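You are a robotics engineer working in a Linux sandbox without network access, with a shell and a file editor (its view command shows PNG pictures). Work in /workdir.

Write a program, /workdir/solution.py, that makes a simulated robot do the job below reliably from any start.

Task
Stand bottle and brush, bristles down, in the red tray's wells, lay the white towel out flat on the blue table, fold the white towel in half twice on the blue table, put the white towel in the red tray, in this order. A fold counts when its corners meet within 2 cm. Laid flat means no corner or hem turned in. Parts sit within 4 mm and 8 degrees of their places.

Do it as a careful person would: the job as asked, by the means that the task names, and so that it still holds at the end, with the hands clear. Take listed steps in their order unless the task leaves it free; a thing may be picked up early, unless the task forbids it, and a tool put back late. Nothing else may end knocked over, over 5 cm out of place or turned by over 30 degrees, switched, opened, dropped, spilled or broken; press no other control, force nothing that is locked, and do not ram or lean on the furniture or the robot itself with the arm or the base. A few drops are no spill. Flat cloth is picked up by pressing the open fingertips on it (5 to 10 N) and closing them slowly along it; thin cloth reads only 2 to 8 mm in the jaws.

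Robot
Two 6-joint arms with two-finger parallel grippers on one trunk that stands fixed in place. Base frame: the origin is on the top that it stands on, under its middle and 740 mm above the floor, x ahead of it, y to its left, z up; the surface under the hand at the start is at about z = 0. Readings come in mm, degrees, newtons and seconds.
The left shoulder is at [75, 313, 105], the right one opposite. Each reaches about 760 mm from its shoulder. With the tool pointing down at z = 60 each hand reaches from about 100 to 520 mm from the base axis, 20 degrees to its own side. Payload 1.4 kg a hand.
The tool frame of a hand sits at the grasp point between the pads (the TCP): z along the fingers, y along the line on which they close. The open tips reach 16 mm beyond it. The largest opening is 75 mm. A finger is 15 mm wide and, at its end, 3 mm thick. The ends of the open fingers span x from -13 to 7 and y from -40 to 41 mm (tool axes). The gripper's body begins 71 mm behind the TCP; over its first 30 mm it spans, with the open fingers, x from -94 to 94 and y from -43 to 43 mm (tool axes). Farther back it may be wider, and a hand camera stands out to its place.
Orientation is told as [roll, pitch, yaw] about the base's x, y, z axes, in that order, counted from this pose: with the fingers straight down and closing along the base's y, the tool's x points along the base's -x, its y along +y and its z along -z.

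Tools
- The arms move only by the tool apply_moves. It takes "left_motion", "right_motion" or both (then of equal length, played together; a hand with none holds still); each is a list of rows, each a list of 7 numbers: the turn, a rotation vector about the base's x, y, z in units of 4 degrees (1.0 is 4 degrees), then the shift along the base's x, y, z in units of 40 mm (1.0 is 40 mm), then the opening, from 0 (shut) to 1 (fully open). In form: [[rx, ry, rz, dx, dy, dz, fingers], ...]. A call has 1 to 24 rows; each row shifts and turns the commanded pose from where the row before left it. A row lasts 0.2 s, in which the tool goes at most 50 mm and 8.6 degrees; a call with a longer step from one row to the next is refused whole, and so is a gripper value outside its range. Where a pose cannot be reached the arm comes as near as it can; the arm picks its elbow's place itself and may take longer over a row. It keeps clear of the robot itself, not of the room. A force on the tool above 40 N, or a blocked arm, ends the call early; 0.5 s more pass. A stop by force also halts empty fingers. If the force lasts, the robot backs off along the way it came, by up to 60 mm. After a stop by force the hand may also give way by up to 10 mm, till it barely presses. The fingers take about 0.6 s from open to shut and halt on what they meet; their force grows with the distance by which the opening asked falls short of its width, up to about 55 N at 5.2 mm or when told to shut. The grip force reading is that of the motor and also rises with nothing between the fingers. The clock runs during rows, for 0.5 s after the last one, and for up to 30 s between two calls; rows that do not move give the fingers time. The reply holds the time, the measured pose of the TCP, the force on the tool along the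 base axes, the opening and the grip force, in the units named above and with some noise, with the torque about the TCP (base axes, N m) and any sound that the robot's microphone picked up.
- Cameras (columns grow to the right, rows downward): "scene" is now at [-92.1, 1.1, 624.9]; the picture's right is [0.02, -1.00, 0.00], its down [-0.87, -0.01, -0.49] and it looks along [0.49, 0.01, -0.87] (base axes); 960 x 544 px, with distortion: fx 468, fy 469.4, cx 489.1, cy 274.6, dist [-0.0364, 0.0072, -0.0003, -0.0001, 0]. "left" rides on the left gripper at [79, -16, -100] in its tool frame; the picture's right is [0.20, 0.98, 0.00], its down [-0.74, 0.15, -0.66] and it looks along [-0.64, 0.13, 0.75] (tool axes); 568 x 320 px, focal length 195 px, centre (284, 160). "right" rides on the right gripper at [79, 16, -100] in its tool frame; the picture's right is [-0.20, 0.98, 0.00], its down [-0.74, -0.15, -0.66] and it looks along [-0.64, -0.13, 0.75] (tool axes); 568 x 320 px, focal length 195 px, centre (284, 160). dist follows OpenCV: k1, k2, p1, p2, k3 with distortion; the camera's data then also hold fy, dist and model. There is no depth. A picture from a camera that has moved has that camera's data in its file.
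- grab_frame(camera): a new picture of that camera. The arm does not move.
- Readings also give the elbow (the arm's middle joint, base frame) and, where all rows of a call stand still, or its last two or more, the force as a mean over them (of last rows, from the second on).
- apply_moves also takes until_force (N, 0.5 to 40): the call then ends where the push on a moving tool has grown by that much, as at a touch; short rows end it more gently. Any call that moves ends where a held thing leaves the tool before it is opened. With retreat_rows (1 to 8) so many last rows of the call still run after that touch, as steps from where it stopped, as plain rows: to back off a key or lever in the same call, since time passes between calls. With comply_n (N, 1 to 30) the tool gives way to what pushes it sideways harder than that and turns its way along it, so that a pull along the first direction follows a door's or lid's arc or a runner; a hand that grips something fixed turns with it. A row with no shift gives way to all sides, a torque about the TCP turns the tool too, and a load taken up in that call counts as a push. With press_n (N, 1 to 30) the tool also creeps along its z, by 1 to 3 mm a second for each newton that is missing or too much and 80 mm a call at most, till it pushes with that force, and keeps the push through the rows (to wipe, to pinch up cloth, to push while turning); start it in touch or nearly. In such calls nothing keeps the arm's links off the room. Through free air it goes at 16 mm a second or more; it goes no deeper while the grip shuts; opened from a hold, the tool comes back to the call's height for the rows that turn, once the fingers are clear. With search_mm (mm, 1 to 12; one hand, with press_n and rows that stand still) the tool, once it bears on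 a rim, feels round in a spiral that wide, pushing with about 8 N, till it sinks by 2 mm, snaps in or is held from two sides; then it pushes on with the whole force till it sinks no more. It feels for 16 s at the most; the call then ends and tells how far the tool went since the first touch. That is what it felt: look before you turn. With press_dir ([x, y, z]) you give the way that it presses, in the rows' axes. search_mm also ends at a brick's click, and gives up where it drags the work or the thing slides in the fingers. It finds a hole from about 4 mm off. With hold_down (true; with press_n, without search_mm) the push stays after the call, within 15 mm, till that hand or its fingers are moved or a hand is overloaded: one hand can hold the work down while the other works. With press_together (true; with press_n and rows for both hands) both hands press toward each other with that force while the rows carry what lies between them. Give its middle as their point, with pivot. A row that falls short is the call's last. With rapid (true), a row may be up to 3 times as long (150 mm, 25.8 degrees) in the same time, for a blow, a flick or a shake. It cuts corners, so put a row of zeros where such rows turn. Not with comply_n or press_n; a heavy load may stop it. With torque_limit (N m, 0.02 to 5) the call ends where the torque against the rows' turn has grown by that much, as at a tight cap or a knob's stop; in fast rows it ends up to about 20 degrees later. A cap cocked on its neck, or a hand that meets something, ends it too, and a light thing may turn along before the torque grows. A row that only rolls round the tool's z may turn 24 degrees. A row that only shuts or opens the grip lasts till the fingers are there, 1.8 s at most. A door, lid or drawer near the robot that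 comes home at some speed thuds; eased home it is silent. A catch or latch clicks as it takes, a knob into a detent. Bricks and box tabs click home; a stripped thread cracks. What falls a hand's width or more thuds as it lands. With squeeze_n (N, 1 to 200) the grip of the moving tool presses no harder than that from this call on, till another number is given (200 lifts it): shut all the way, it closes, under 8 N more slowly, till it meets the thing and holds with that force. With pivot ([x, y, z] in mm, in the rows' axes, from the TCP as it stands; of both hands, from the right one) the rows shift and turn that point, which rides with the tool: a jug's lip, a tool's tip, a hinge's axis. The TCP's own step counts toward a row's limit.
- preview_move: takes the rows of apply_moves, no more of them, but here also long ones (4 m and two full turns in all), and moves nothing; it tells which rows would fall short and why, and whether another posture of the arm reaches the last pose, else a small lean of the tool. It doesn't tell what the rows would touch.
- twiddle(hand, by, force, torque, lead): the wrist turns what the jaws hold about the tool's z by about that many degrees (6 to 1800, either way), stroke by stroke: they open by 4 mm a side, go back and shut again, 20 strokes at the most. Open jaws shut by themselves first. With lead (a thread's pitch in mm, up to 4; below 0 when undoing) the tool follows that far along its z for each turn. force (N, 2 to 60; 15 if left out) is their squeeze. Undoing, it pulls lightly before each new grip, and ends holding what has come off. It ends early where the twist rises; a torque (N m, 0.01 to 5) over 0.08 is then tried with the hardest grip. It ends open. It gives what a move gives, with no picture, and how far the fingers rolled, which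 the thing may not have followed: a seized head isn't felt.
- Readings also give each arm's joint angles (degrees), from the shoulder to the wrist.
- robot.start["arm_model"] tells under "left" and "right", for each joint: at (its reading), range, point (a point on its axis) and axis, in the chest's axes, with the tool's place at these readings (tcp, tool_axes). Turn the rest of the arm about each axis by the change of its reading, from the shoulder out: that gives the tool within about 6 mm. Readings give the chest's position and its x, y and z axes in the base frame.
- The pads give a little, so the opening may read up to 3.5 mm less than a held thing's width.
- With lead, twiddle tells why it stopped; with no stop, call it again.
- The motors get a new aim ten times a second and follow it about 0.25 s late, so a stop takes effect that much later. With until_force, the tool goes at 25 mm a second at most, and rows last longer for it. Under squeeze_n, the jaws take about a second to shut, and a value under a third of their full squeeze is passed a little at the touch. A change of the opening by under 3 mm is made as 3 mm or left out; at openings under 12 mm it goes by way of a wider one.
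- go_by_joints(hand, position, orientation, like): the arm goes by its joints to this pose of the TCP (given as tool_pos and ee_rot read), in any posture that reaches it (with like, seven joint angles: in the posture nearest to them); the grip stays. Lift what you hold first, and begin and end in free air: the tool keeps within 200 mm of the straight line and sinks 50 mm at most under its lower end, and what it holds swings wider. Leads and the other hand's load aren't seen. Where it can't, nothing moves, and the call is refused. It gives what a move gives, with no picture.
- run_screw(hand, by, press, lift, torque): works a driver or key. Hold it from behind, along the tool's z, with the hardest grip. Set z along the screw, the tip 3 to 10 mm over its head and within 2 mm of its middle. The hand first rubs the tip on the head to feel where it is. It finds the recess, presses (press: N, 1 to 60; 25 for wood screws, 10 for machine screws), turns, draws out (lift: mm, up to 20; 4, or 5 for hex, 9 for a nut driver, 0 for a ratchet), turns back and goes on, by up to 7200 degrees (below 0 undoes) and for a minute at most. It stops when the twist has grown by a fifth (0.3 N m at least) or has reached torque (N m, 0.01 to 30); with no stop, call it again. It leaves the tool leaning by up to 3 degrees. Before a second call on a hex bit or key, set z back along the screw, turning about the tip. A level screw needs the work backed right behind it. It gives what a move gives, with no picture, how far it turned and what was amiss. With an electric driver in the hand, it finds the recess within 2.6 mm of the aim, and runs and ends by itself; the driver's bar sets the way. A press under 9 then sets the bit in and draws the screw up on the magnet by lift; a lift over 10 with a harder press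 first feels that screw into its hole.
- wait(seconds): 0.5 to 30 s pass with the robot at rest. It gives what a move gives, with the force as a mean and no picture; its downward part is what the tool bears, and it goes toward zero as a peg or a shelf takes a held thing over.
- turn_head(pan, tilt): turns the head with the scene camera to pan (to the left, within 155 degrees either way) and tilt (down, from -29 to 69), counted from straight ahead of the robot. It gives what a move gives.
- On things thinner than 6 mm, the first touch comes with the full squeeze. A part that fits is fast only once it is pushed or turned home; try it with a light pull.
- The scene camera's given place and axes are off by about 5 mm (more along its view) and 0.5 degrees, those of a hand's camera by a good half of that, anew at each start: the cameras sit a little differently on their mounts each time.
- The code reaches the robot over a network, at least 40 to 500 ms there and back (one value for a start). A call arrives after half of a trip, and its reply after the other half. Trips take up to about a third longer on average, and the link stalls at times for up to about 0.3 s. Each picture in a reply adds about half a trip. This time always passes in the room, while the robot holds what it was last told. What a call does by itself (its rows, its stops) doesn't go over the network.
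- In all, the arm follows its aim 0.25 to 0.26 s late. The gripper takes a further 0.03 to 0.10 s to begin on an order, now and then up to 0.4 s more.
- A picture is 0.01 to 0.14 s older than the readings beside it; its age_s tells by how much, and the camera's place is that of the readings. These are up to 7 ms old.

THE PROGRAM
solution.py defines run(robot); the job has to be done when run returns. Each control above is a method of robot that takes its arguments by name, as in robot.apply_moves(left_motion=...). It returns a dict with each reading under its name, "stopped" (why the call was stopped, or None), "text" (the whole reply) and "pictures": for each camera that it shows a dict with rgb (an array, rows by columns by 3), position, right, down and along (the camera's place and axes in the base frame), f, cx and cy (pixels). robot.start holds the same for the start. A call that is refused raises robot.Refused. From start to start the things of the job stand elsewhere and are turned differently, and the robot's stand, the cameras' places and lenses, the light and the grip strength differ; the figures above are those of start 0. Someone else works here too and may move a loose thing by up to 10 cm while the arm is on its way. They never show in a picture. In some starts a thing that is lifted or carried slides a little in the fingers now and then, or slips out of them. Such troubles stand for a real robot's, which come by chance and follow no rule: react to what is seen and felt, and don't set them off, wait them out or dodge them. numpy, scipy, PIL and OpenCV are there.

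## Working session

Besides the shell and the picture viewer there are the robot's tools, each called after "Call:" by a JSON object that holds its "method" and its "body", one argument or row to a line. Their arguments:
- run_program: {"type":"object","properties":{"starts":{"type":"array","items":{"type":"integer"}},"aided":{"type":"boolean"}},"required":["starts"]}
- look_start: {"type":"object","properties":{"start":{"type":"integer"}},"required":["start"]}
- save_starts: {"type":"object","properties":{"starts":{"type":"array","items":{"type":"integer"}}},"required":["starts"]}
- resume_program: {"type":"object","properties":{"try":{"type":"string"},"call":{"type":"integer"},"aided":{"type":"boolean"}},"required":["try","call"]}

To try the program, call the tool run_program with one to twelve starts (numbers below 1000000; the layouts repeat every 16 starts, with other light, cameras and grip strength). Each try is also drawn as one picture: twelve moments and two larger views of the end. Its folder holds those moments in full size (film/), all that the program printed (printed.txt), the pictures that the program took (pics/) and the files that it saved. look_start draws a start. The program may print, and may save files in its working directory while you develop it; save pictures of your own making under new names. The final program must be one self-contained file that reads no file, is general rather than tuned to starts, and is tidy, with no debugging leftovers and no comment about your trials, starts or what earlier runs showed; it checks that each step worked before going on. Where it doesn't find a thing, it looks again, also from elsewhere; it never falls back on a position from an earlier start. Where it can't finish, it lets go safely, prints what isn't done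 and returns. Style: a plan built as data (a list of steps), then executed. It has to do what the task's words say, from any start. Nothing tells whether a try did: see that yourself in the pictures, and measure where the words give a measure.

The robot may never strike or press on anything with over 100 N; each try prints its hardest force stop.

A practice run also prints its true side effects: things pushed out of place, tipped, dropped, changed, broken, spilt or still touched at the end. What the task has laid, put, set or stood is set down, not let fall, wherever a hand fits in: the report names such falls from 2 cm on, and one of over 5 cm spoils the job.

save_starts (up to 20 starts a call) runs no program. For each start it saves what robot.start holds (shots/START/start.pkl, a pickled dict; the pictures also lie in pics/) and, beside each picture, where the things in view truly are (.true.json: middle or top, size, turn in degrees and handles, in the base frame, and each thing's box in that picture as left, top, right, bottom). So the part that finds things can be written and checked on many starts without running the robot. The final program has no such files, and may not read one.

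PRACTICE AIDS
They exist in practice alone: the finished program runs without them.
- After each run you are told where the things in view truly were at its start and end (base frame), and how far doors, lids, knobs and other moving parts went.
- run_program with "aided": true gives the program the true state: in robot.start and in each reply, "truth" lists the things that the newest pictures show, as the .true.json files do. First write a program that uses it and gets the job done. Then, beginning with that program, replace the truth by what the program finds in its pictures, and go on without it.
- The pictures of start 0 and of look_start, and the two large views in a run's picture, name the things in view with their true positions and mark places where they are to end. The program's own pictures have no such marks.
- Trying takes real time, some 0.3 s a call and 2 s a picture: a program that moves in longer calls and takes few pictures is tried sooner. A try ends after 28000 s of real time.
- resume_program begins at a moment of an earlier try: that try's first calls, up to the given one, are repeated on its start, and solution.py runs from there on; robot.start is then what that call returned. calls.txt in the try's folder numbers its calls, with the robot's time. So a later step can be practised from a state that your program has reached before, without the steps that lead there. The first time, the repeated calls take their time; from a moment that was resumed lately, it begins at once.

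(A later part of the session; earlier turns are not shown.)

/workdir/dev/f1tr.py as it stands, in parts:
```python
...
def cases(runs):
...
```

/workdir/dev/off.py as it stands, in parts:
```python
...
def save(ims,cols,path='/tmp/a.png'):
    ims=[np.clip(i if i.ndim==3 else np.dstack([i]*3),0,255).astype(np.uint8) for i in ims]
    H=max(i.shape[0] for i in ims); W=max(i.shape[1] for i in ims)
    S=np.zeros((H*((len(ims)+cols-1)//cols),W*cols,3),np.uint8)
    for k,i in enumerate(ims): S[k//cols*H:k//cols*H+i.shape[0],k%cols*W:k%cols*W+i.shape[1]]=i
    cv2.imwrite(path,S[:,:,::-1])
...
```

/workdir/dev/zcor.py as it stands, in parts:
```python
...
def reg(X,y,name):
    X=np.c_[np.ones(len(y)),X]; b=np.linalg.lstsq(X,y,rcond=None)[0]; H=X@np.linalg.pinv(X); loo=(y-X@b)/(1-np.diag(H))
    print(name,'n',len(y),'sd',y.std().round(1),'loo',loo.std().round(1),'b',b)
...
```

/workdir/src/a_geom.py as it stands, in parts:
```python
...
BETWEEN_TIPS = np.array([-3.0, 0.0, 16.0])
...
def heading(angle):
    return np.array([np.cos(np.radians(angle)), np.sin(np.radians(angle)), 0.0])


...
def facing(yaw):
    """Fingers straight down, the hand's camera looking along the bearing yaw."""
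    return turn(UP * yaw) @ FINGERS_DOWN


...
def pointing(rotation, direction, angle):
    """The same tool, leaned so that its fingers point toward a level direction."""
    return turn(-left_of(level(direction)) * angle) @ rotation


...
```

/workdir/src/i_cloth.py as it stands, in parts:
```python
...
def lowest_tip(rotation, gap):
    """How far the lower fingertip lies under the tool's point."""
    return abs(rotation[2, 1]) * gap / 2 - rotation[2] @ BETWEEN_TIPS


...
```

```bash
cd /workdir && ls -lt dev | head -40; for f in pr4 pres f2hand f2pic heldpic; do echo "== $f"; cat dev/$f.py; done; cat src/c_view.py
```

```text
total 436
-rw-r--r-- 1 agent agent 1163 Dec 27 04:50 stowseq.py
-rw-r--r-- 1 agent agent 1200 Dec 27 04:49 mc2.py
-rw-r--r-- 1 agent agent 1633 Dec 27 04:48 zcor.py
-rw-r--r-- 1 agent agent 2376 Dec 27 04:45 pose6r.py
-rw-r--r-- 1 agent agent 3233 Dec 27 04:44 pose6.py
-rw-r--r-- 1 agent agent 1516 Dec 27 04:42 f1slip2.py
-rw-r--r-- 1 agent agent  995 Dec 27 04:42 f1slip.py
-rw-r--r-- 1 agent agent 1616 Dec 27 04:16 flatev.py
-rw-r--r-- 1 agent agent 1110 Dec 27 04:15 f1hem2.py
-rw-r--r-- 1 agent agent  440 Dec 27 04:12 heldpic.py
-rw-r--r-- 1 agent agent 2087 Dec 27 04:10 ovtip.py
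-rw-r--r-- 1 agent agent 1317 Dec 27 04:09 ovreg2.py
-rw-r--r-- 1 agent agent 1228 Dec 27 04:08 ovreg.py
-rw-r--r-- 1 agent agent 1101 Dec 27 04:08 mc.py
-rw-r--r-- 1 agent agent  411 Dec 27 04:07 ovhand.py
-rw-r--r-- 1 agent agent  956 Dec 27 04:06 f2mid.py
-rw-r--r-- 1 agent agent 1940 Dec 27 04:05 f1hem.py
-rw-r--r-- 1 agent agent  740 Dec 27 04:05 f1lp.py
-rw-r--r-- 1 agent agent 2018 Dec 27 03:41 f1tr.py
-rw-r--r-- 1 agent agent 2249 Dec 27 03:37 p15.py
-rw-r--r-- 1 agent agent 1349 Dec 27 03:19 scoop.py
-rw-r--r-- 1 agent agent   82 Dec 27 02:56 mkv.sh
-rw-r--r-- 1 agent agent 1850 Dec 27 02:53 ovpic.py
-rw-r--r-- 1 agent agent 2143 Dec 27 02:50 f2data.py
-rw-r--r-- 1 agent agent 2175 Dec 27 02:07 p14.py
-rw-r--r-- 1 agent agent 1153 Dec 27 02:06 sttrace.py
-rw-r--r-- 1 agent agent  660 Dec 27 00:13 fallen3.py
-rw-r--r-- 1 agent agent  271 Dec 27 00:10 p13.py
-rw-r--r-- 1 agent agent  282 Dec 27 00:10 p12.py
-rw-r--r-- 1 agent agent  235 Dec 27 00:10 pres.py
-rw-r--r-- 1 agent agent  708 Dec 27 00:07 fallen2.py
-rw-r--r-- 1 agent agent  912 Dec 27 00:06 fallen.py
-rw-r--r-- 1 agent agent 1312 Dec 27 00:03 lying.py
-rw-r--r-- 1 agent agent 1777 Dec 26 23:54 off.py
-rw-r--r-- 1 agent agent  997 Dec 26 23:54 grips.py
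-rw-r--r-- 1 agent agent 1557 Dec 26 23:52 f2opt.py
-rw-r--r-- 1 agent agent 1888 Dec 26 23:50 f2reg.py
-rw-r--r-- 1 agent agent  562 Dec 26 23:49 lastscenes.py
-rwxr-xr-x 1 agent agent  354 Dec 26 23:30 mk2.sh
== pr4
exec(open('dev/off.py').read())
exec(open('/workdir/dev/f2.py').read().split('for run in')[0])
NOTE=lambda *a:None
class C: pass
rows={h:[] for h in HANDS}
for run in sys.argv[1].split(','):
  for d in sorted(glob.glob(f'/workdir/runs/{run}_start*'),key=lambda d:int(d.split('start')[1])):
    s=d.split('start')[1]; LG=logged(d)
    for n,ls in load(d):
        if n=='fold_away' and any(' over ' in l for l in ls):
            e=looks(ls)[-1][0]; a=looks(ls)[0][0]; o=looks(ls)[-2][0]
            order=np.argsort(a[:,0]); near=sorted(order[:2],key=lambda i:-a[i,1]); far=sorted(order[2:],key=lambda i:-a[i,1])
            for k,h in enumerate(HANDS):
                L=[l for l in ls if ' look ' in l and l.split()[3]==h]
                tag=L[-1].split()[2]+'_'+h; p,nw,t=LG[tag]; pos,R=hand(nw,h); tips=pos+R@BETWEEN_TIPS
                sag=([float(l.split()[-1]) for l in ls if ' sag ' in l]+[0])[0] if h=='left' else 0
                c=C(); c.look=lambda h:View(p); g=sum(vecs([l for l in ls if 'corner '+h in l][-1]))
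                cor=corner_seen(c,h,g,level(np.array([1,-INWARD[h],0.])),sag)
                er=e[near[k]]-e[far[k]]; ov=o[near[k]]-o[far[k]]; mv=(o-cs(L[-2])[0])[far[k]]
                rows[h].append((er[0],f"{run} {s}{h[0]} err {I(er[:2])} ov {I(ov)} third {I((cor-g)[:2])} tips-corner {I((tips-cor))} botmoved {I(mv[:2])} sag {sag:.0f} read-true {I((cor-o[far[k]])[:2])} rot {I(nw[h+'_ee_rot'])}"))
            break
for h in HANDS:
    for r in sorted(rows[h]): print(r[1])
== pres

_cinit=Cell.__init__
def _cinit2(self,robot):
    pics=robot.start.setdefault('pictures',{})
    for h in HANDS:
        if h not in pics: pics[h]=robot.grab_frame(camera=h)['pictures'][h]
    _cinit(self,robot)
Cell.__init__=_cinit2
== f2hand
exec(open('dev/off.py').read())
exec(open('/workdir/dev/f2.py').read().split('for run in')[0])
ims=[]
step=sys.argv[2]; cam,idx=sys.argv[3].split(':'); idx=int(idx)
for run in sys.argv[4:]:
  for d in sorted(glob.glob(f'/workdir/runs/{run}_start*'),key=lambda d:int(d.split('start')[1])):
    LG=logged(d); st=[l for n,l in load(d) if n==step]
    if not st: continue
    tags=[l.split()[2]+'_'+cam for l in st[0] if ' look ' in l and ' '+cam in l]
    p,n,t=LG[tags[idx]]; im=p['rgb'][0:200,170:400].astype(np.float32)
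    im=np.ascontiguousarray(np.clip((im/np.percentile(im,95))**1.5*240,0,255))
    cv2.putText(im,d.split('/')[-1].replace('start',''),(3,194),0,.5,(255,255,0),1); ims.append(im)
save(ims,int(sys.argv[1]))
== f2pic
exec(open('dev/off.py').read())
exec(open('/workdir/dev/f2.py').read().split('for run in')[0])
ims=[]
step=sys.argv[2]; idx=int(sys.argv[3])
for run in sys.argv[4:]:
  for d in sorted(glob.glob(f'/workdir/runs/{run}_start*'),key=lambda d:int(d.split('start')[1])):
    LG=logged(d); st=[l for n,l in load(d) if n==step]
    if not st: continue
    tags=[l.split()[2]+'_scene' for l in st[0] if ' look ' in l and ' scene' in l]
    p,n,t=LG[tags[idx]]; v=View(p); c=looks(st[0])[idx][0]; m=c.mean(0)
    g=grid([165,m[1]-40],[385,m[1]+250],1.35,10).transpose(1,0,2)[::-1,::-1]
    im=np.dstack([sample(v.rgb[...,j],v.project(g)) for j in range(3)]); im=np.ascontiguousarray(np.clip((im/np.percentile(im,90))**2*230,0,255))
    cv2.putText(im,d.split('/')[-1].replace('start',''),(3,14),0,.5,(255,255,0),1); ims.append(im)
h=min(i.shape[0] for i in ims); w=min(i.shape[1] for i in ims)
save([i[:h,:w] for i in ims],int(sys.argv[1]))
== heldpic
exec(open('/workdir/dev/ovpic.py').read().split("if __name__")[0])
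ims=[]
for C in over_cases(sys.argv[1:]):
    k=[i for i,l in enumerate(C['ls']) if ' held ' in l][-1]; tags=[l.split()[2]+'_scene' for l in C['ls'][k:] if ' look ' in l and ' scene' in l]
    for tag in tags[:2]:
        im=np.ascontiguousarray(C['LG'][tag][0]['rgb'][130:400,440:900]); cv2.putText(im,C['name'],(3,14),0,.5,(255,255,0),1); ims.append(im)
save(ims[:16],4)
# ---------------------------------------------------------------- pictures

class View:
    """A picture with its camera's place, its colours taken relative to the blue table's."""

    def __init__(self, picture, shift=0.0):
        self.rgb = cv2.GaussianBlur(np.asarray(picture["rgb"], np.float32), (0, 0), 0.6)
        self.origin = np.array(picture["position"], float) + shift
        self.axes = np.array([picture["right"], picture["down"], picture["along"]], float)
        self.focal = np.array([picture["f"], picture.get("fy", picture["f"])], float)
        self.centre = np.array([picture["cx"], picture["cy"]], float) - 0.5
        self.distortion = np.array(picture.get("dist", np.zeros(5)), float)

        logs = np.log(self.rgb + 4)
        smooth = cv2.blur(logs, (7, 7)).reshape(-1, 3)
        smooth = smooth[(smooth[:, 1] > 3.6) & (smooth[:, 2] - smooth[:, 1] > -0.1)]
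        blueness = smooth[:, 2] - smooth[:, 0]
        table = smooth[blueness > max(np.percentile(blueness, 95) - 0.15, 0.1)] if len(smooth) else smooth
        logs -= np.median(table, 0) if len(table) > 500 else np.float32([4.62, 4.79, 4.92])
        self.red, self.light, self.blue = logs[..., 0] - logs[..., 1], logs[..., 1], logs[..., 2] - logs[..., 1]
        self.colour = np.dstack([self.red, self.blue, 0.4 * self.light])

    def mask(self, kind):
        red, blue, light = self.red, self.blue, self.light
        if kind == "table":
            found = (abs(red - blue) < 0.2) & (abs(red + blue) < 0.25) & (light > -0.9)
        elif kind == "white":
            found = (red - blue > 0.18) & (red - blue < 0.62) & (red > 0) & (red < 0.33) & (light > -0.35)
        elif kind == "red":
            found = (red > 0.6) & (red + blue > 0.25)
        elif kind == "green":
            found = (red < -0.15) & (blue < -0.3)
        else:
            found = (red > 0.25) & (blue < -0.35) & (red + blue < 0.25)
        return found.astype(np.float32)

    def project(self, points):
        local = (np.asarray(points, float) - self.origin) @ self.axes.T
        depth = np.maximum(local[..., 2], 1.0)
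        x, y = local[..., 0] / depth, local[..., 1] / depth
        k1, k2, p1, p2, k3 = self.distortion
        r2 = np.minimum(x * x + y * y, 3.0)
        gain = 1 + r2 * (k1 + r2 * (k2 + r2 * k3))
        bent = [x * gain + 2 * p1 * x * y + p2 * (r2 + 2 * x * x), y * gain + 2 * p2 * x * y + p1 * (r2 + 2 * y * y)]
        return np.stack(bent, -1) * self.focal + self.centre

    def on_plane(self, pixels, z):
        flat = (np.asarray(pixels, float) - self.centre) / self.focal
        straight = cv2.undistortPoints(flat.reshape(-1, 1, 2), np.eye(3), self.distortion).reshape(flat.shape)
        rays = straight @ self.axes[:2] + self.axes[2]
        return self.origin + rays * (z - self.origin[2]) / np.minimum(rays[..., 2:], -1e-3)

    def shows(self, pixels, margin):
        return np.all((pixels > margin) & (pixels < np.array(self.rgb.shape[1::-1]) - margin), -1)


def sample(image, pixels):
    """Interpolated values of an image at a two-dimensional array of pixels; zero outside it."""
    pixels = np.clip(pixels, -1e4, 1e4).astype(np.float32)
    return cv2.remap(image, pixels[..., 0], pixels[..., 1], cv2.INTER_LINEAR)


def grid(low, high, step, z):
    """Points of a level grid, x along the rows and y along the columns."""
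    x, y = np.meshgrid(np.arange(low[0], high[0], step), np.arange(low[1], high[1], step))
    return np.dstack([x, y, np.full(x.shape, float(z))])
```

```bash
cd /workdir && cat dev/off.py; grep -n "STEP fold_across" -A22 runs/079_start170/notes.txt | cut -c1-220; grep -n "STEP fold_away" -A40 runs/079_start170/notes.txt | cut -c1-260
```

```text
import sys,pickle,json,glob,os
NOTE=print
for f in sorted(os.path.basename(x)[:-3] for x in glob.glob('/workdir/src/[a-y]_*.py')):
    if os.path.exists(f'/workdir/src/{f}.py'): exec(open(f'/workdir/src/{f}.py').read())
np.set_printoptions(suppress=True, precision=1, linewidth=200)
def logged(run):
    d=glob.glob(f'/workdir/runs/{run:03d}_*')[0] if isinstance(run,int) else run
    out={}
    for tag,c,p,n,t in pickle.load(open(d+'/log.pkl','rb')):
        p=dict(p); p['rgb']=cv2.imread(f'{d}/{tag}_{c}.png')[:,:,::-1].copy(); out[f'{tag}_{c}']=(p,n,t)
    return out
def shot(s):
    d=pickle.load(open(f'/workdir/shots/{s}/start.pkl','rb'))
    return d,json.load(open(f'/workdir/shots/{s}/pics/000_scene.true.json'))['things']
def save(ims,cols,path='/tmp/a.png'):
    ims=[np.clip(i if i.ndim==3 else np.dstack([i]*3),0,255).astype(np.uint8) for i in ims]
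    H=max(i.shape[0] for i in ims); W=max(i.shape[1] for i in ims)
    S=np.zeros((H*((len(ims)+cols-1)//cols),W*cols,3),np.uint8)
    for k,i in enumerate(ims): S[k//cols*H:k//cols*H+i.shape[0],k%cols*W:k%cols*W+i.shape[1]]=i
    cv2.imwrite(path,S[:,:,::-1])
def overlay(view,items,box=None,k=2):
    im=cv2.resize(view.rgb,None,fx=k,fy=k,interpolation=cv2.INTER_CUBIC).copy()
    for shape,p,R in items:
        for q in (view.project(shape.edges(view,p,R)[0])+.5)*k-.5:
            if abs(q).max()<1e4: im[int(np.clip(round(q[1]),0,im.shape[0]-1)),int(np.clip(round(q[0]),0,im.shape[1]-1))]=(255,255,0)
    return im if box is None else im[box[1]*k:box[3]*k,box[0]*k:box[2]*k]
def tru(t,n):
    x=[q for q in t if n in q['name']]
    return x[-1] if x else None
def hand(n,h='left'):
    return np.array(n[h+'_tool_pos'],float),Rotation.from_euler('xyz',n[h+'_ee_rot'],degrees=True).as_matrix()@FINGERS_DOWN
123: 347.9 STEP fold_across
124- 347.9 look 041 scene  [[332, -436, 14], [329, -436, 3], [339, -15, 3], [340, -25, 14]] top 20.0 open 0.52
125- 355.9 look 042 right  [[332, -436, 14], [329, -436, 3], [339, -15, 3], [340, -25, 14]] top 20.0 open 0.52
126- 355.9 hand sees right [ 213.3 -414.4    0. ] [-21.1 -23.8   0. ] 0 0.85
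127- 360.4 look 043 right  [[332, -436, 14], [329, -436, 3], [339, -15, 3], [340, -25, 14]] top 20.0 open 0.52
128- 360.4 dry 11.0 [-0.4  1.1 -0.1]
129- 367.1 look 044 right  [[332, -436, 14], [329, -436, 3], [339, -15, 3], [340, -25, 14]] top 20.0 open 0.52
130- 367.1 hand sees right [215.   0.   0.] [-1.  4.  0.] 0 0.98
131- 370.4 look 045 scene  [[332, -436, 14], [329, -436, 3], [339, -15, 3], [340, -25, 14]] top 20.0 open 0.52
132- 370.4 still there 0.0
133- 370.4 look 046 right  [[332, -436, 14], [329, -436, 3], [339, -15, 3], [340, -25, 14]] top 20.0 open 0.52
134- 370.4 hand sees right [274.  -2.   0.] [ 1. -1.  0.] 2 0.99
135- 377.6 pressed R [272.0, -5.7, 22.4] [-9.2, 0.3, 1.5] F[2.7, 2.6, 6.1] o41.6 g0.1 
136- 383.0 pinched R [268.4, -23.6, 31.4] [-9.2, 1.1, 1.8] F[-2.4, -2.8, -0.8] o4.0 g53.8 
137- 383.0 held [ -2.8 -23.   15.6]
138- 391.0 short R [260.2, -417.3, 70.6] [34.8, -4.7, -4.7] F[-1.3, 3.6, 0.3] o4.0 g53.9 
139- 394.3 over R [256.3, -439.5, 38.4] [38.3, 2.0, -5.5] F[1.7, -1.6, -0.5] o4.0 g53.7 
140- 394.3 tips [ 259.8 -429.9   25.7] [ 259.2 -429.2   26. ]
141- 398.1 CHECK fold the towel in half again
142- 402.8 look 047 scene  [[329, -437, 8], [325, -436, 3], [343, -437, 20], [338, -448, 10]] top 28.0 open 0.29
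143- 402.8 size [214.9 213.8] [149.6 144. ]
144- 402.8 STEP stow_towel
145- 402.8 look 048 scene  [[329, -437, 8], [325, -436, 3], [343, -437, 20], [338, -448, 10]] top 28.0 open 0.29
74: 218.8 STEP fold_away
75- 218.8 look 025 scene  [[225, -428, 3], [520, -432, 4], [531, -12, 3], [232, -6, 3]] top 8.0 open 1.0
76- 229.2 look 026 scene  [[225, -428, 3], [520, -432, 4], [531, -12, 3], [232, -6, 3]] top 8.0 open 1.0
77- 229.2 still there 0.0
78- 229.2 look 027 left  [[225, -428, 3], [520, -432, 4], [531, -12, 3], [232, -6, 3]] top 8.0 open 1.0
79- 229.2 hand sees left [233.   4.   0.] [  3. -11.   0.] 0 0.96
80- 235.5 pressed L [232.9, -21.0, 24.9] [17.1, -0.4, -91.0] F[-0.9, -0.8, 5.8] o31.8 g0.2 
81- 240.7 pinched L [247.2, -20.2, 33.3] [17.8, 0.2, -91.4] F[-0.8, 2.4, 0.5] o2.2 g53.8 
82- 246.1 look 028 right  [[225, -428, 3], [520, -431, 4], [529, -11, 3], [247, -8, 16]] top 16.0 open 1.0
83- 246.1 hand sees right [ 223. -411.    0.] [-10.  -28.4   0. ] 2 0.92
84- 255.0 pressed R [208.1, -418.3, 17.7] [17.2, -0.9, -89.4] F[-1.9, 0.9, 7.0] o32.4 g0.2 
85- 260.2 pinched R [221.0, -415.9, 25.2] [17.0, 0.0, -89.1] F[-0.8, -0.6, -2.2] o0.0 g39.2 
86- 267.1 look 029 right  [[230, -425, 4], [520, -431, 4], [529, -11, 3], [248, -8, 16]] top 16.0 open 1.0
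87- 267.1 hand sees right [ 223. -411.    0.] [ -3.9 -29.5   0. ] 4 0.9
88- 274.2 pressed R [215.4, -423.3, 16.9] [11.6, -1.4, -87.0] F[-2.0, -0.2, 7.3] o34.0 g0.1 
89- 279.0 pinched R [231.8, -419.4, 22.3] [12.6, 0.1, -87.0] F[1.1, -1.8, 1.5] o2.4 g47.1 
90- 279.0 held left [ 16.5 -17.3  18.2]
91- 279.0 held right [19.8 18.1  6.7]
92- 281.6 pulled L [188.8, -31.0, 33.2] [0.5, 0.1, -91.0] F[0.6, -1.4, 0.7] o2.2 g54.3 R [165.3, -427.5, 27.0] [-0.1, -0.4, -87.2] F[1.4, 1.2, -1.1] o2.4 g47.3 
93- 286.7 look 030 left  [[409, -438, 53], [469, -433, 4], [473, -12, 3], [415, -26, 48]] top 59.0 open 0.59
94- 286.7 corner left [478.8 -12.    0. ] [-4.5  3.   0. ]
95- 286.7 look 031 right  [[409, -438, 53], [469, -433, 4], [473, -12, 3], [415, -26, 48]] top 59.0 open 0.59
96- 286.7 corner right [ 457.1 -443.7    0. ] [8. 5. 0.]
97- 292.5 look 032 left  [[452, -435, 38], [470, -433, 4], [473, -12, 3], [452, -24, 36]] top 43.0 open 0.53
98- 292.5 corner left [474.3  -9.    0. ] [-2.5  2.5  0. ]
99- 292.5 look 033 right  [[452, -435, 38], [470, -433, 4], [473, -12, 3], [452, -24, 36]] top 43.0 open 0.53
100- 292.5 corner right [ 465.1 -438.7    0. ] [2. 1. 0.]
101- 295.1 look 034 left  [[462, -433, 24], [472, -432, 3], [473, -12, 3], [460, -21, 25]] top 29.0 open 0.53
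102- 295.1 corner left [471.8  -6.5   0. ] [ 1.5 -1.5  0. ]
103- 295.1 look 035 right  [[462, -433, 24], [472, -432, 3], [473, -12, 3], [460, -21, 25]] top 29.0 open 0.53
104- 295.1 corner right [ 467.1 -437.7    0. ] [1.5 2.5 0. ]
105- 295.1 look 036 left  [[462, -433, 24], [472, -432, 3], [473, -12, 3], [460, -21, 25]] top 29.0 open 0.53
106- 295.1 hem 12.5 13.200000000000003 0.8
107- 295.1 chase
108- 301.8 over L [458.3, -31.5, 40.7] [12.8, -10.0, -92.2] F[-3.7, 3.9, -0.1] o2.2 g54.5 R [459.8, -423.2, 34.6] [-0.3, -0.2, -87.0] F[-4.3, 1.6, -1.6] o2.2 g46.6 
109- 301.8 tips [461.6 -37.3  25.9] [ 459.9 -426.3   18.6]
110- 305.2 CHECK fold the towel in half
111- 313.2 look 037 scene  [[475, -432, 14], [471, -433, 3], [472, -12, 3], [474, -22, 14]] top 21.0 open 0.52
112- 313.2 size [420.  410.6] [149.1 140. ]
113- 313.2 STEP draw_strip
114- 313.2 look 038 scene  [[475, -432, 14], [471, -433, 3], [472, -12, 3], [474, -22, 14]] top 21.0 open 0.52
```

```bash
cd /workdir && python3 - <<'E'
exec(open('dev/off.py').read())
ims=[cv2.imread(f'/workdir/runs/079_start170/{t}_right.png')[:,:,::-1] for t in ('042','043','044','046')]+[cv2.imread(f'/workdir/runs/079_start170/{t}.png')[:,:,::-1] for t in ('027_left','036_left','029_right','035_right')]
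save(ims,2)
E
```

```text
(no output)
```

View /tmp/a.png

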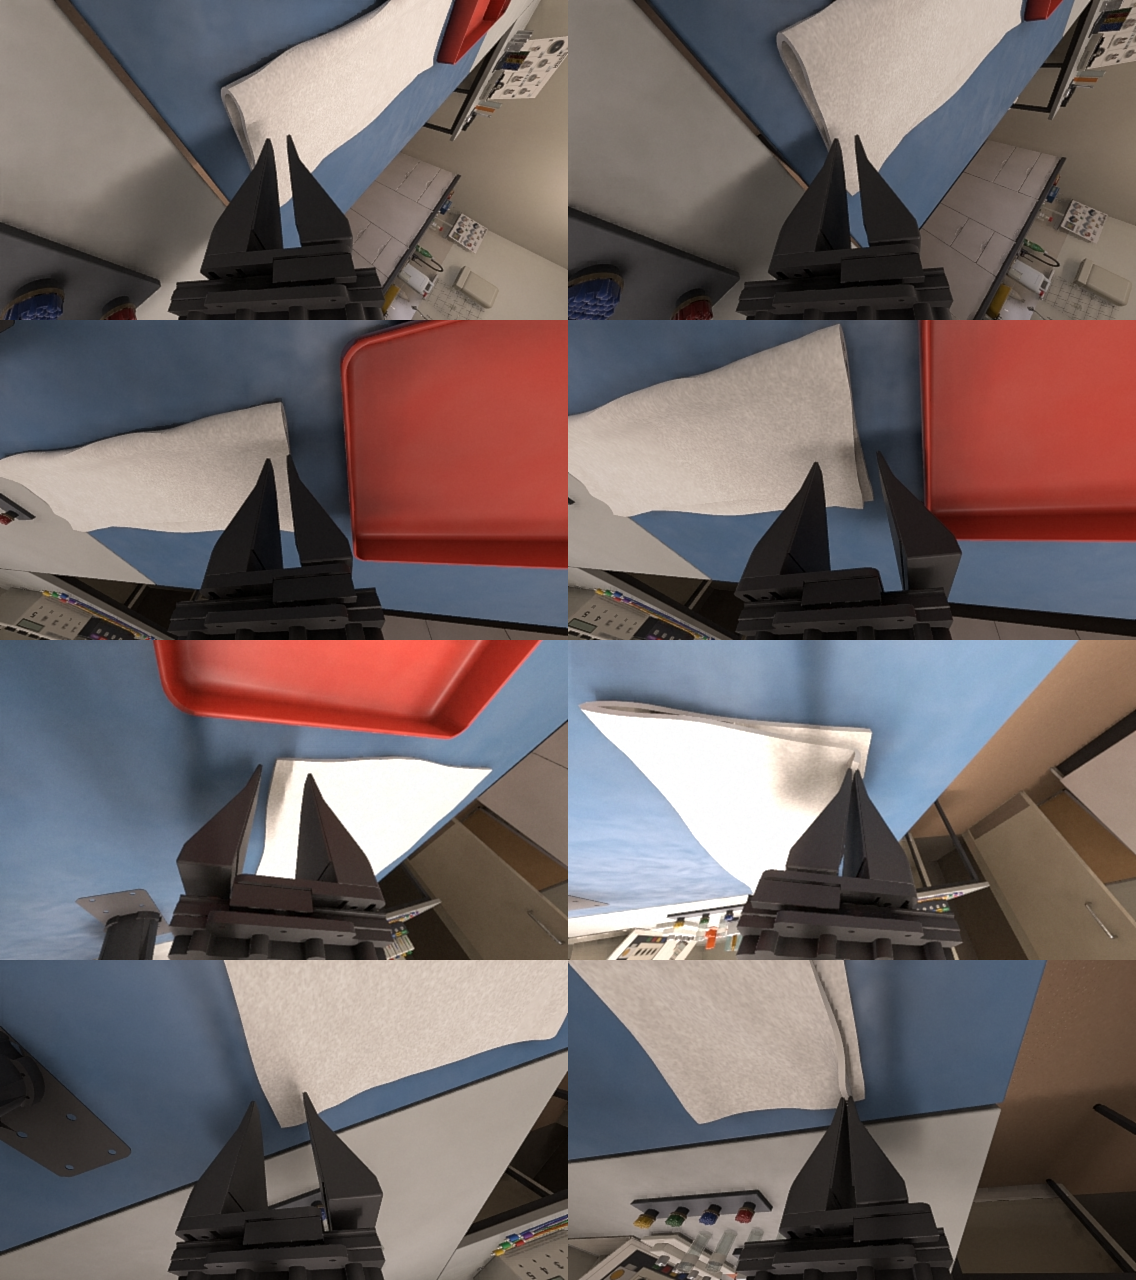

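```bash
cd /workdir && python3 - <<'E'
exec(open('dev/off.py').read())
cam=np.array([79,16,-100.]); ax=np.array([[-0.20,0.98,0],[-0.74,-0.15,-0.66],[-0.64,-0.13,0.75]])
ahead=heading(0); across=heading(-90)
for tilt,gap in ((-9,42),(40,12)):
  for lean in (0,15):
    R=pointing(pointing(facing(0),ahead,lean),-across,tilt); tcp=np.array([0,0,8+lowest_tip(R,gap)]); tips=tcp+R@BETWEEN_TIPS
    o=tcp+R@cam; A=ax@R.T
    out=[]
    for y in (-90,-60,-30,0,30,60,90):
        g=np.arange(40,140.); P=np.c_[tips[0]-g,tips[1]+y+0*g,0*g+10]; L=(P-o)@A.T; uv=195*L[:,:2]/L[:,2:]
        ok=(abs(uv[:,1])<157)&(abs(uv[:,0])<280); out.append(int(g[ok].max()) if ok.any() else 0)
    print(tilt,lean,'cam',o-tips,out)
E
sed -n 1,60p src/e_find.py | head -5; grep -n "def camera_offset" -A22 src/*.py
```

```text
-9 0 cam [-82.   33.9 112.1] [97, 91, 85, 79, 74, 68, 62]
-9 15 cam [-109.2   30.    87.2] [97, 93, 88, 83, 78, 73, 69]
40 0 cam [-82.  -62.3  99.1] [78, 91, 85, 80, 74, 69, 63]
40 15 cam [-109.2  -46.1   79.9] [77, 102, 94, 83, 72, 61, 50]
# ---------------------------------------------------------------- finding things

# A standing part is taken at its grip, a fallen one at its top.
Part = namedtuple("Part", "name shape height yaws colour colour_heights grip_height grip_width "
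                          "top_colour top_height top_width well rim")
src/e_find.py:27:def camera_offset(view, position, rotation, opening):
src/e_find.py-28-    """How far a hand's camera is from its given place (tool axes), judged by where it sees the fingers."""
src/e_find.py-29-    fingers = Solid(*([(FINGER + [0, opening / 2, 0]) * [1, side, 1]] for side in (1, -1)))
src/e_find.py-30-    seen, _, confirmed = fit_shape(view, fingers, position, rotation, position, [0.01] * 3 + [3] * 3)
src/e_find.py-31-    return rotation.T @ (position - seen) if confirmed > 0.2 else np.zeros(3)
src/e_find.py-32-
src/e_find.py-33-
src/e_find.py-34-def find_table(view):
src/e_find.py-35-    """The blue table's corners with the least and with the greatest x and y."""
src/e_find.py-36-    points = grid((0, -900), (900, 900), 2.0, 0)
src/e_find.py-37-    patches = blobs(cv2.medianBlur(sample(view.mask("table"), view.project(points)), 5) > 0.5, 20000)
src/e_find.py-38-    if not patches:
src/e_find.py-39-        return None
src/e_find.py-40-    top = patches[0]
src/e_find.py-41-    far = np.percentile([points[0, row, 0].max() for row in top if row.any()], 60)
src/e_find.py-42-    sides = np.percentile([points[column, 0, 1][[0, -1]] for column in top.T if column.any()], [15, 85], axis=0)
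src/e_find.py-43-    return np.array([[0.0, sides[0, 0]], [far, sides[1, 1]]])
src/e_find.py-44-
src/e_find.py-45-
src/e_find.py-46-def table_area(view, table, margin):
src/e_find.py-47-    """The part of a picture that has the blue table behind it, by its colour or by its known place."""
src/e_find.py-48-    pixels = grid((0, 0), view.red.shape[::-1], 1, 0)[..., :2]
src/e_find.py-49-    area = over_table(view.on_plane(pixels, 0), table, margin).astype(np.uint8)
```

```bash
cd /workdir && cat > dev/zcor2.py <<'E'
exec(open('/workdir/dev/zcor.py').read().split('runs=')[0])
C=list(f1tr.cases(sys.argv[1:]))
for h in ('left','right'):
    c=[x for x in C if x['h']==h and abs(x['e']).max()<30]
    F=dict(lean=lambda x:np.hypot(*x['rot'][:2]),heldx=lambda x:x['held'][0],heldy=lambda x:x['held'][1],heldz=lambda x:x['held'][2],op=lambda x:x['op'],ddx=lambda x:x['dd'][0],ddy=lambda x:x['dd'][1],px=lambda x:x['pos'][0],py=lambda x:x['pos'][1])
    for k,n in enumerate('xy'):
        reg(np.array([[x['run']=='079'] for x in c],float),np.array([x['e'][k] for x in c]),f'F1 {h} {n} -')
        for f in F: reg(np.array([[F[f](x),x['run']=='079'] for x in c],float),np.array([x['e'][k] for x in c]),f'   {f}')
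    L={}
    for x in c: L.setdefault(int(x['s'])%16,[]).append(x['e'].astype(int).tolist())
    for l in sorted(L): print(h,l,L[l])
E
python3 dev/zcor2.py 071 073 079
```

```text
F1 left x - n 33 sd 5.5 loo 4.9 b [-0.45  6.27]
   lean n 33 sd 5.5 loo 4.9 b [-0.2  -0.01  6.33]
   heldx n 33 sd 5.5 loo 5.0 b [-3.5   0.18  6.18]
   heldy n 33 sd 5.5 loo 4.9 b [-8.85 -0.63  5.22]
   heldz n 33 sd 5.5 loo 3.7 b [-13.84   0.88   4.81]
   op n 33 sd 5.5 loo 4.4 b [-31.24  13.57   6.33]
   ddx n 33 sd 5.5 loo 5.1 b [2.48 0.23 5.36]
   ddy n 33 sd 5.5 loo 5.1 b [15.14  0.57  7.51]
   px n 33 sd 5.5 loo 4.9 b [32.89 -0.07  6.15]
   py n 33 sd 5.5 loo 4.9 b [-0.22  0.01  6.5 ]
F1 left y - n 33 sd 4.1 loo 4.4 b [-10.68  -0.14]
   lean n 33 sd 4.1 loo 3.8 b [-15.83   0.3   -1.19]
   heldx n 33 sd 4.1 loo 4.5 b [-2.54 -0.49  0.11]
   heldy n 33 sd 4.1 loo 4.3 b [-20.02  -0.7   -1.3 ]
   heldz n 33 sd 4.1 loo 4.5 b [-10.03  -0.04  -0.06]
   op n 33 sd 4.1 loo 4.4 b [ 1.85 -5.53 -0.16]
   ddx n 33 sd 4.1 loo 4.3 b [-3.9   0.54 -2.25]
   ddy n 33 sd 4.1 loo 4.3 b [36.15  1.72  3.59]
   px n 33 sd 4.1 loo 4.6 b [-25.57   0.03  -0.08]
   py n 33 sd 4.1 loo 3.6 b [-11.47  -0.05  -0.89]
left 0 [[4, -15], [4, -9]]
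left 1 [[-10, -10], [-9, -9]]
left 2 [[-1, -6], [-5, -8]]
left 3 [[-2, -12], [-9, -12]]
left 4 [[-6, -11]]
left 5 [[-6, -9], [5, -6]]
left 6 [[3, -15], [8, -18]]
left 7 [[-2, -1], [4, -5]]
left 8 [[5, -5]]
left 9 [[0, -11], [1, -4]]
left 10 [[0, -10], [2, -10]]
left 11 [[4, -10], [11, -9]]
left 12 [[0, -14], [2, -13], [6, -16]]
left 13 [[10, -16], [8, -11], [11, -18]]
left 14 [[1, -10], [5, -12]]
left 15 [[0, -15], [4, -8], [6, -16]]
F1 right x - n 33 sd 3.7 loo 3.8 b [-1.27  1.82]
   lean n 33 sd 3.7 loo 6.6 b [-0.94 -1.18  2.81]
   heldx n 33 sd 3.7 loo 3.9 b [-4.6   0.2   2.18]
   heldy n 33 sd 3.7 loo 3.9 b [ 4.03 -0.26  1.88]
   heldz n 33 sd 3.7 loo 4.0 b [-0.65 -0.05  1.9 ]
   op n 33 sd 3.7 loo 3.9 b [ 7.74 -3.92  1.6 ]
   ddx n 33 sd 3.7 loo 4.0 b [-0.11  0.11  1.54]
   ddy n 33 sd 3.7 loo 4.2 b [ 2.03 -0.31  1.07]
   px n 33 sd 3.7 loo 3.5 b [54.34 -0.12  2.72]
   py n 33 sd 3.7 loo 4.0 b [-8.91 -0.02  1.54]
F1 right y - n 33 sd 3.3 loo 3.3 b [-2.95 -2.5 ]
   lean n 33 sd 3.3 loo 3.4 b [-3.01  0.19 -2.66]
   heldx n 33 sd 3.3 loo 3.4 b [-9.75  0.4  -1.76]
   heldy n 33 sd 3.3 loo 3.4 b [ 2.15 -0.25 -2.44]
   heldz n 33 sd 3.3 loo 3.5 b [-3.35  0.03 -2.55]
   op n 33 sd 3.3 loo 3.4 b [ 4.31 -3.16 -2.67]
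   ddx n 33 sd 3.3 loo 3.4 b [ 4.19  0.67 -4.2 ]
   ddy n 33 sd 3.3 loo 3.7 b [-2.48 -0.04 -2.61]
   px n 33 sd 3.3 loo 3.3 b [25.14 -0.06 -2.04]
   py n 33 sd 3.3 loo 3.1 b [-13.82  -0.02  -2.89]
right 0 [[-2, -4], [-2, -5]]
right 1 [[-4, -1], [-5, -6]]
right 2 [[2, -3], [3, 2]]
right 3 [[-3, -2], [-1, -4]]
right 4 [[-4, 0]]
right 5 [[3, 1], [5, -2]]
right 6 [[-4, -5], [-6, -10]]
right 7 [[1, 0], [6, -5]]
right 8 [[-9, -4]]
right 9 [[1, -4], [6, 0]]
right 10 [[-2, -1], [4, 1]]
right 11 [[3, -4], [2, -8]]
right 12 [[-6, -4], [3, 2], [1, -5]]
right 13 [[-2, -3], [0, -7], [-1, -10]]
right 14 [[-1, -6], [-1, -10]]
right 15 [[-6, -4], [-2, -7], [-1, -7]]
```

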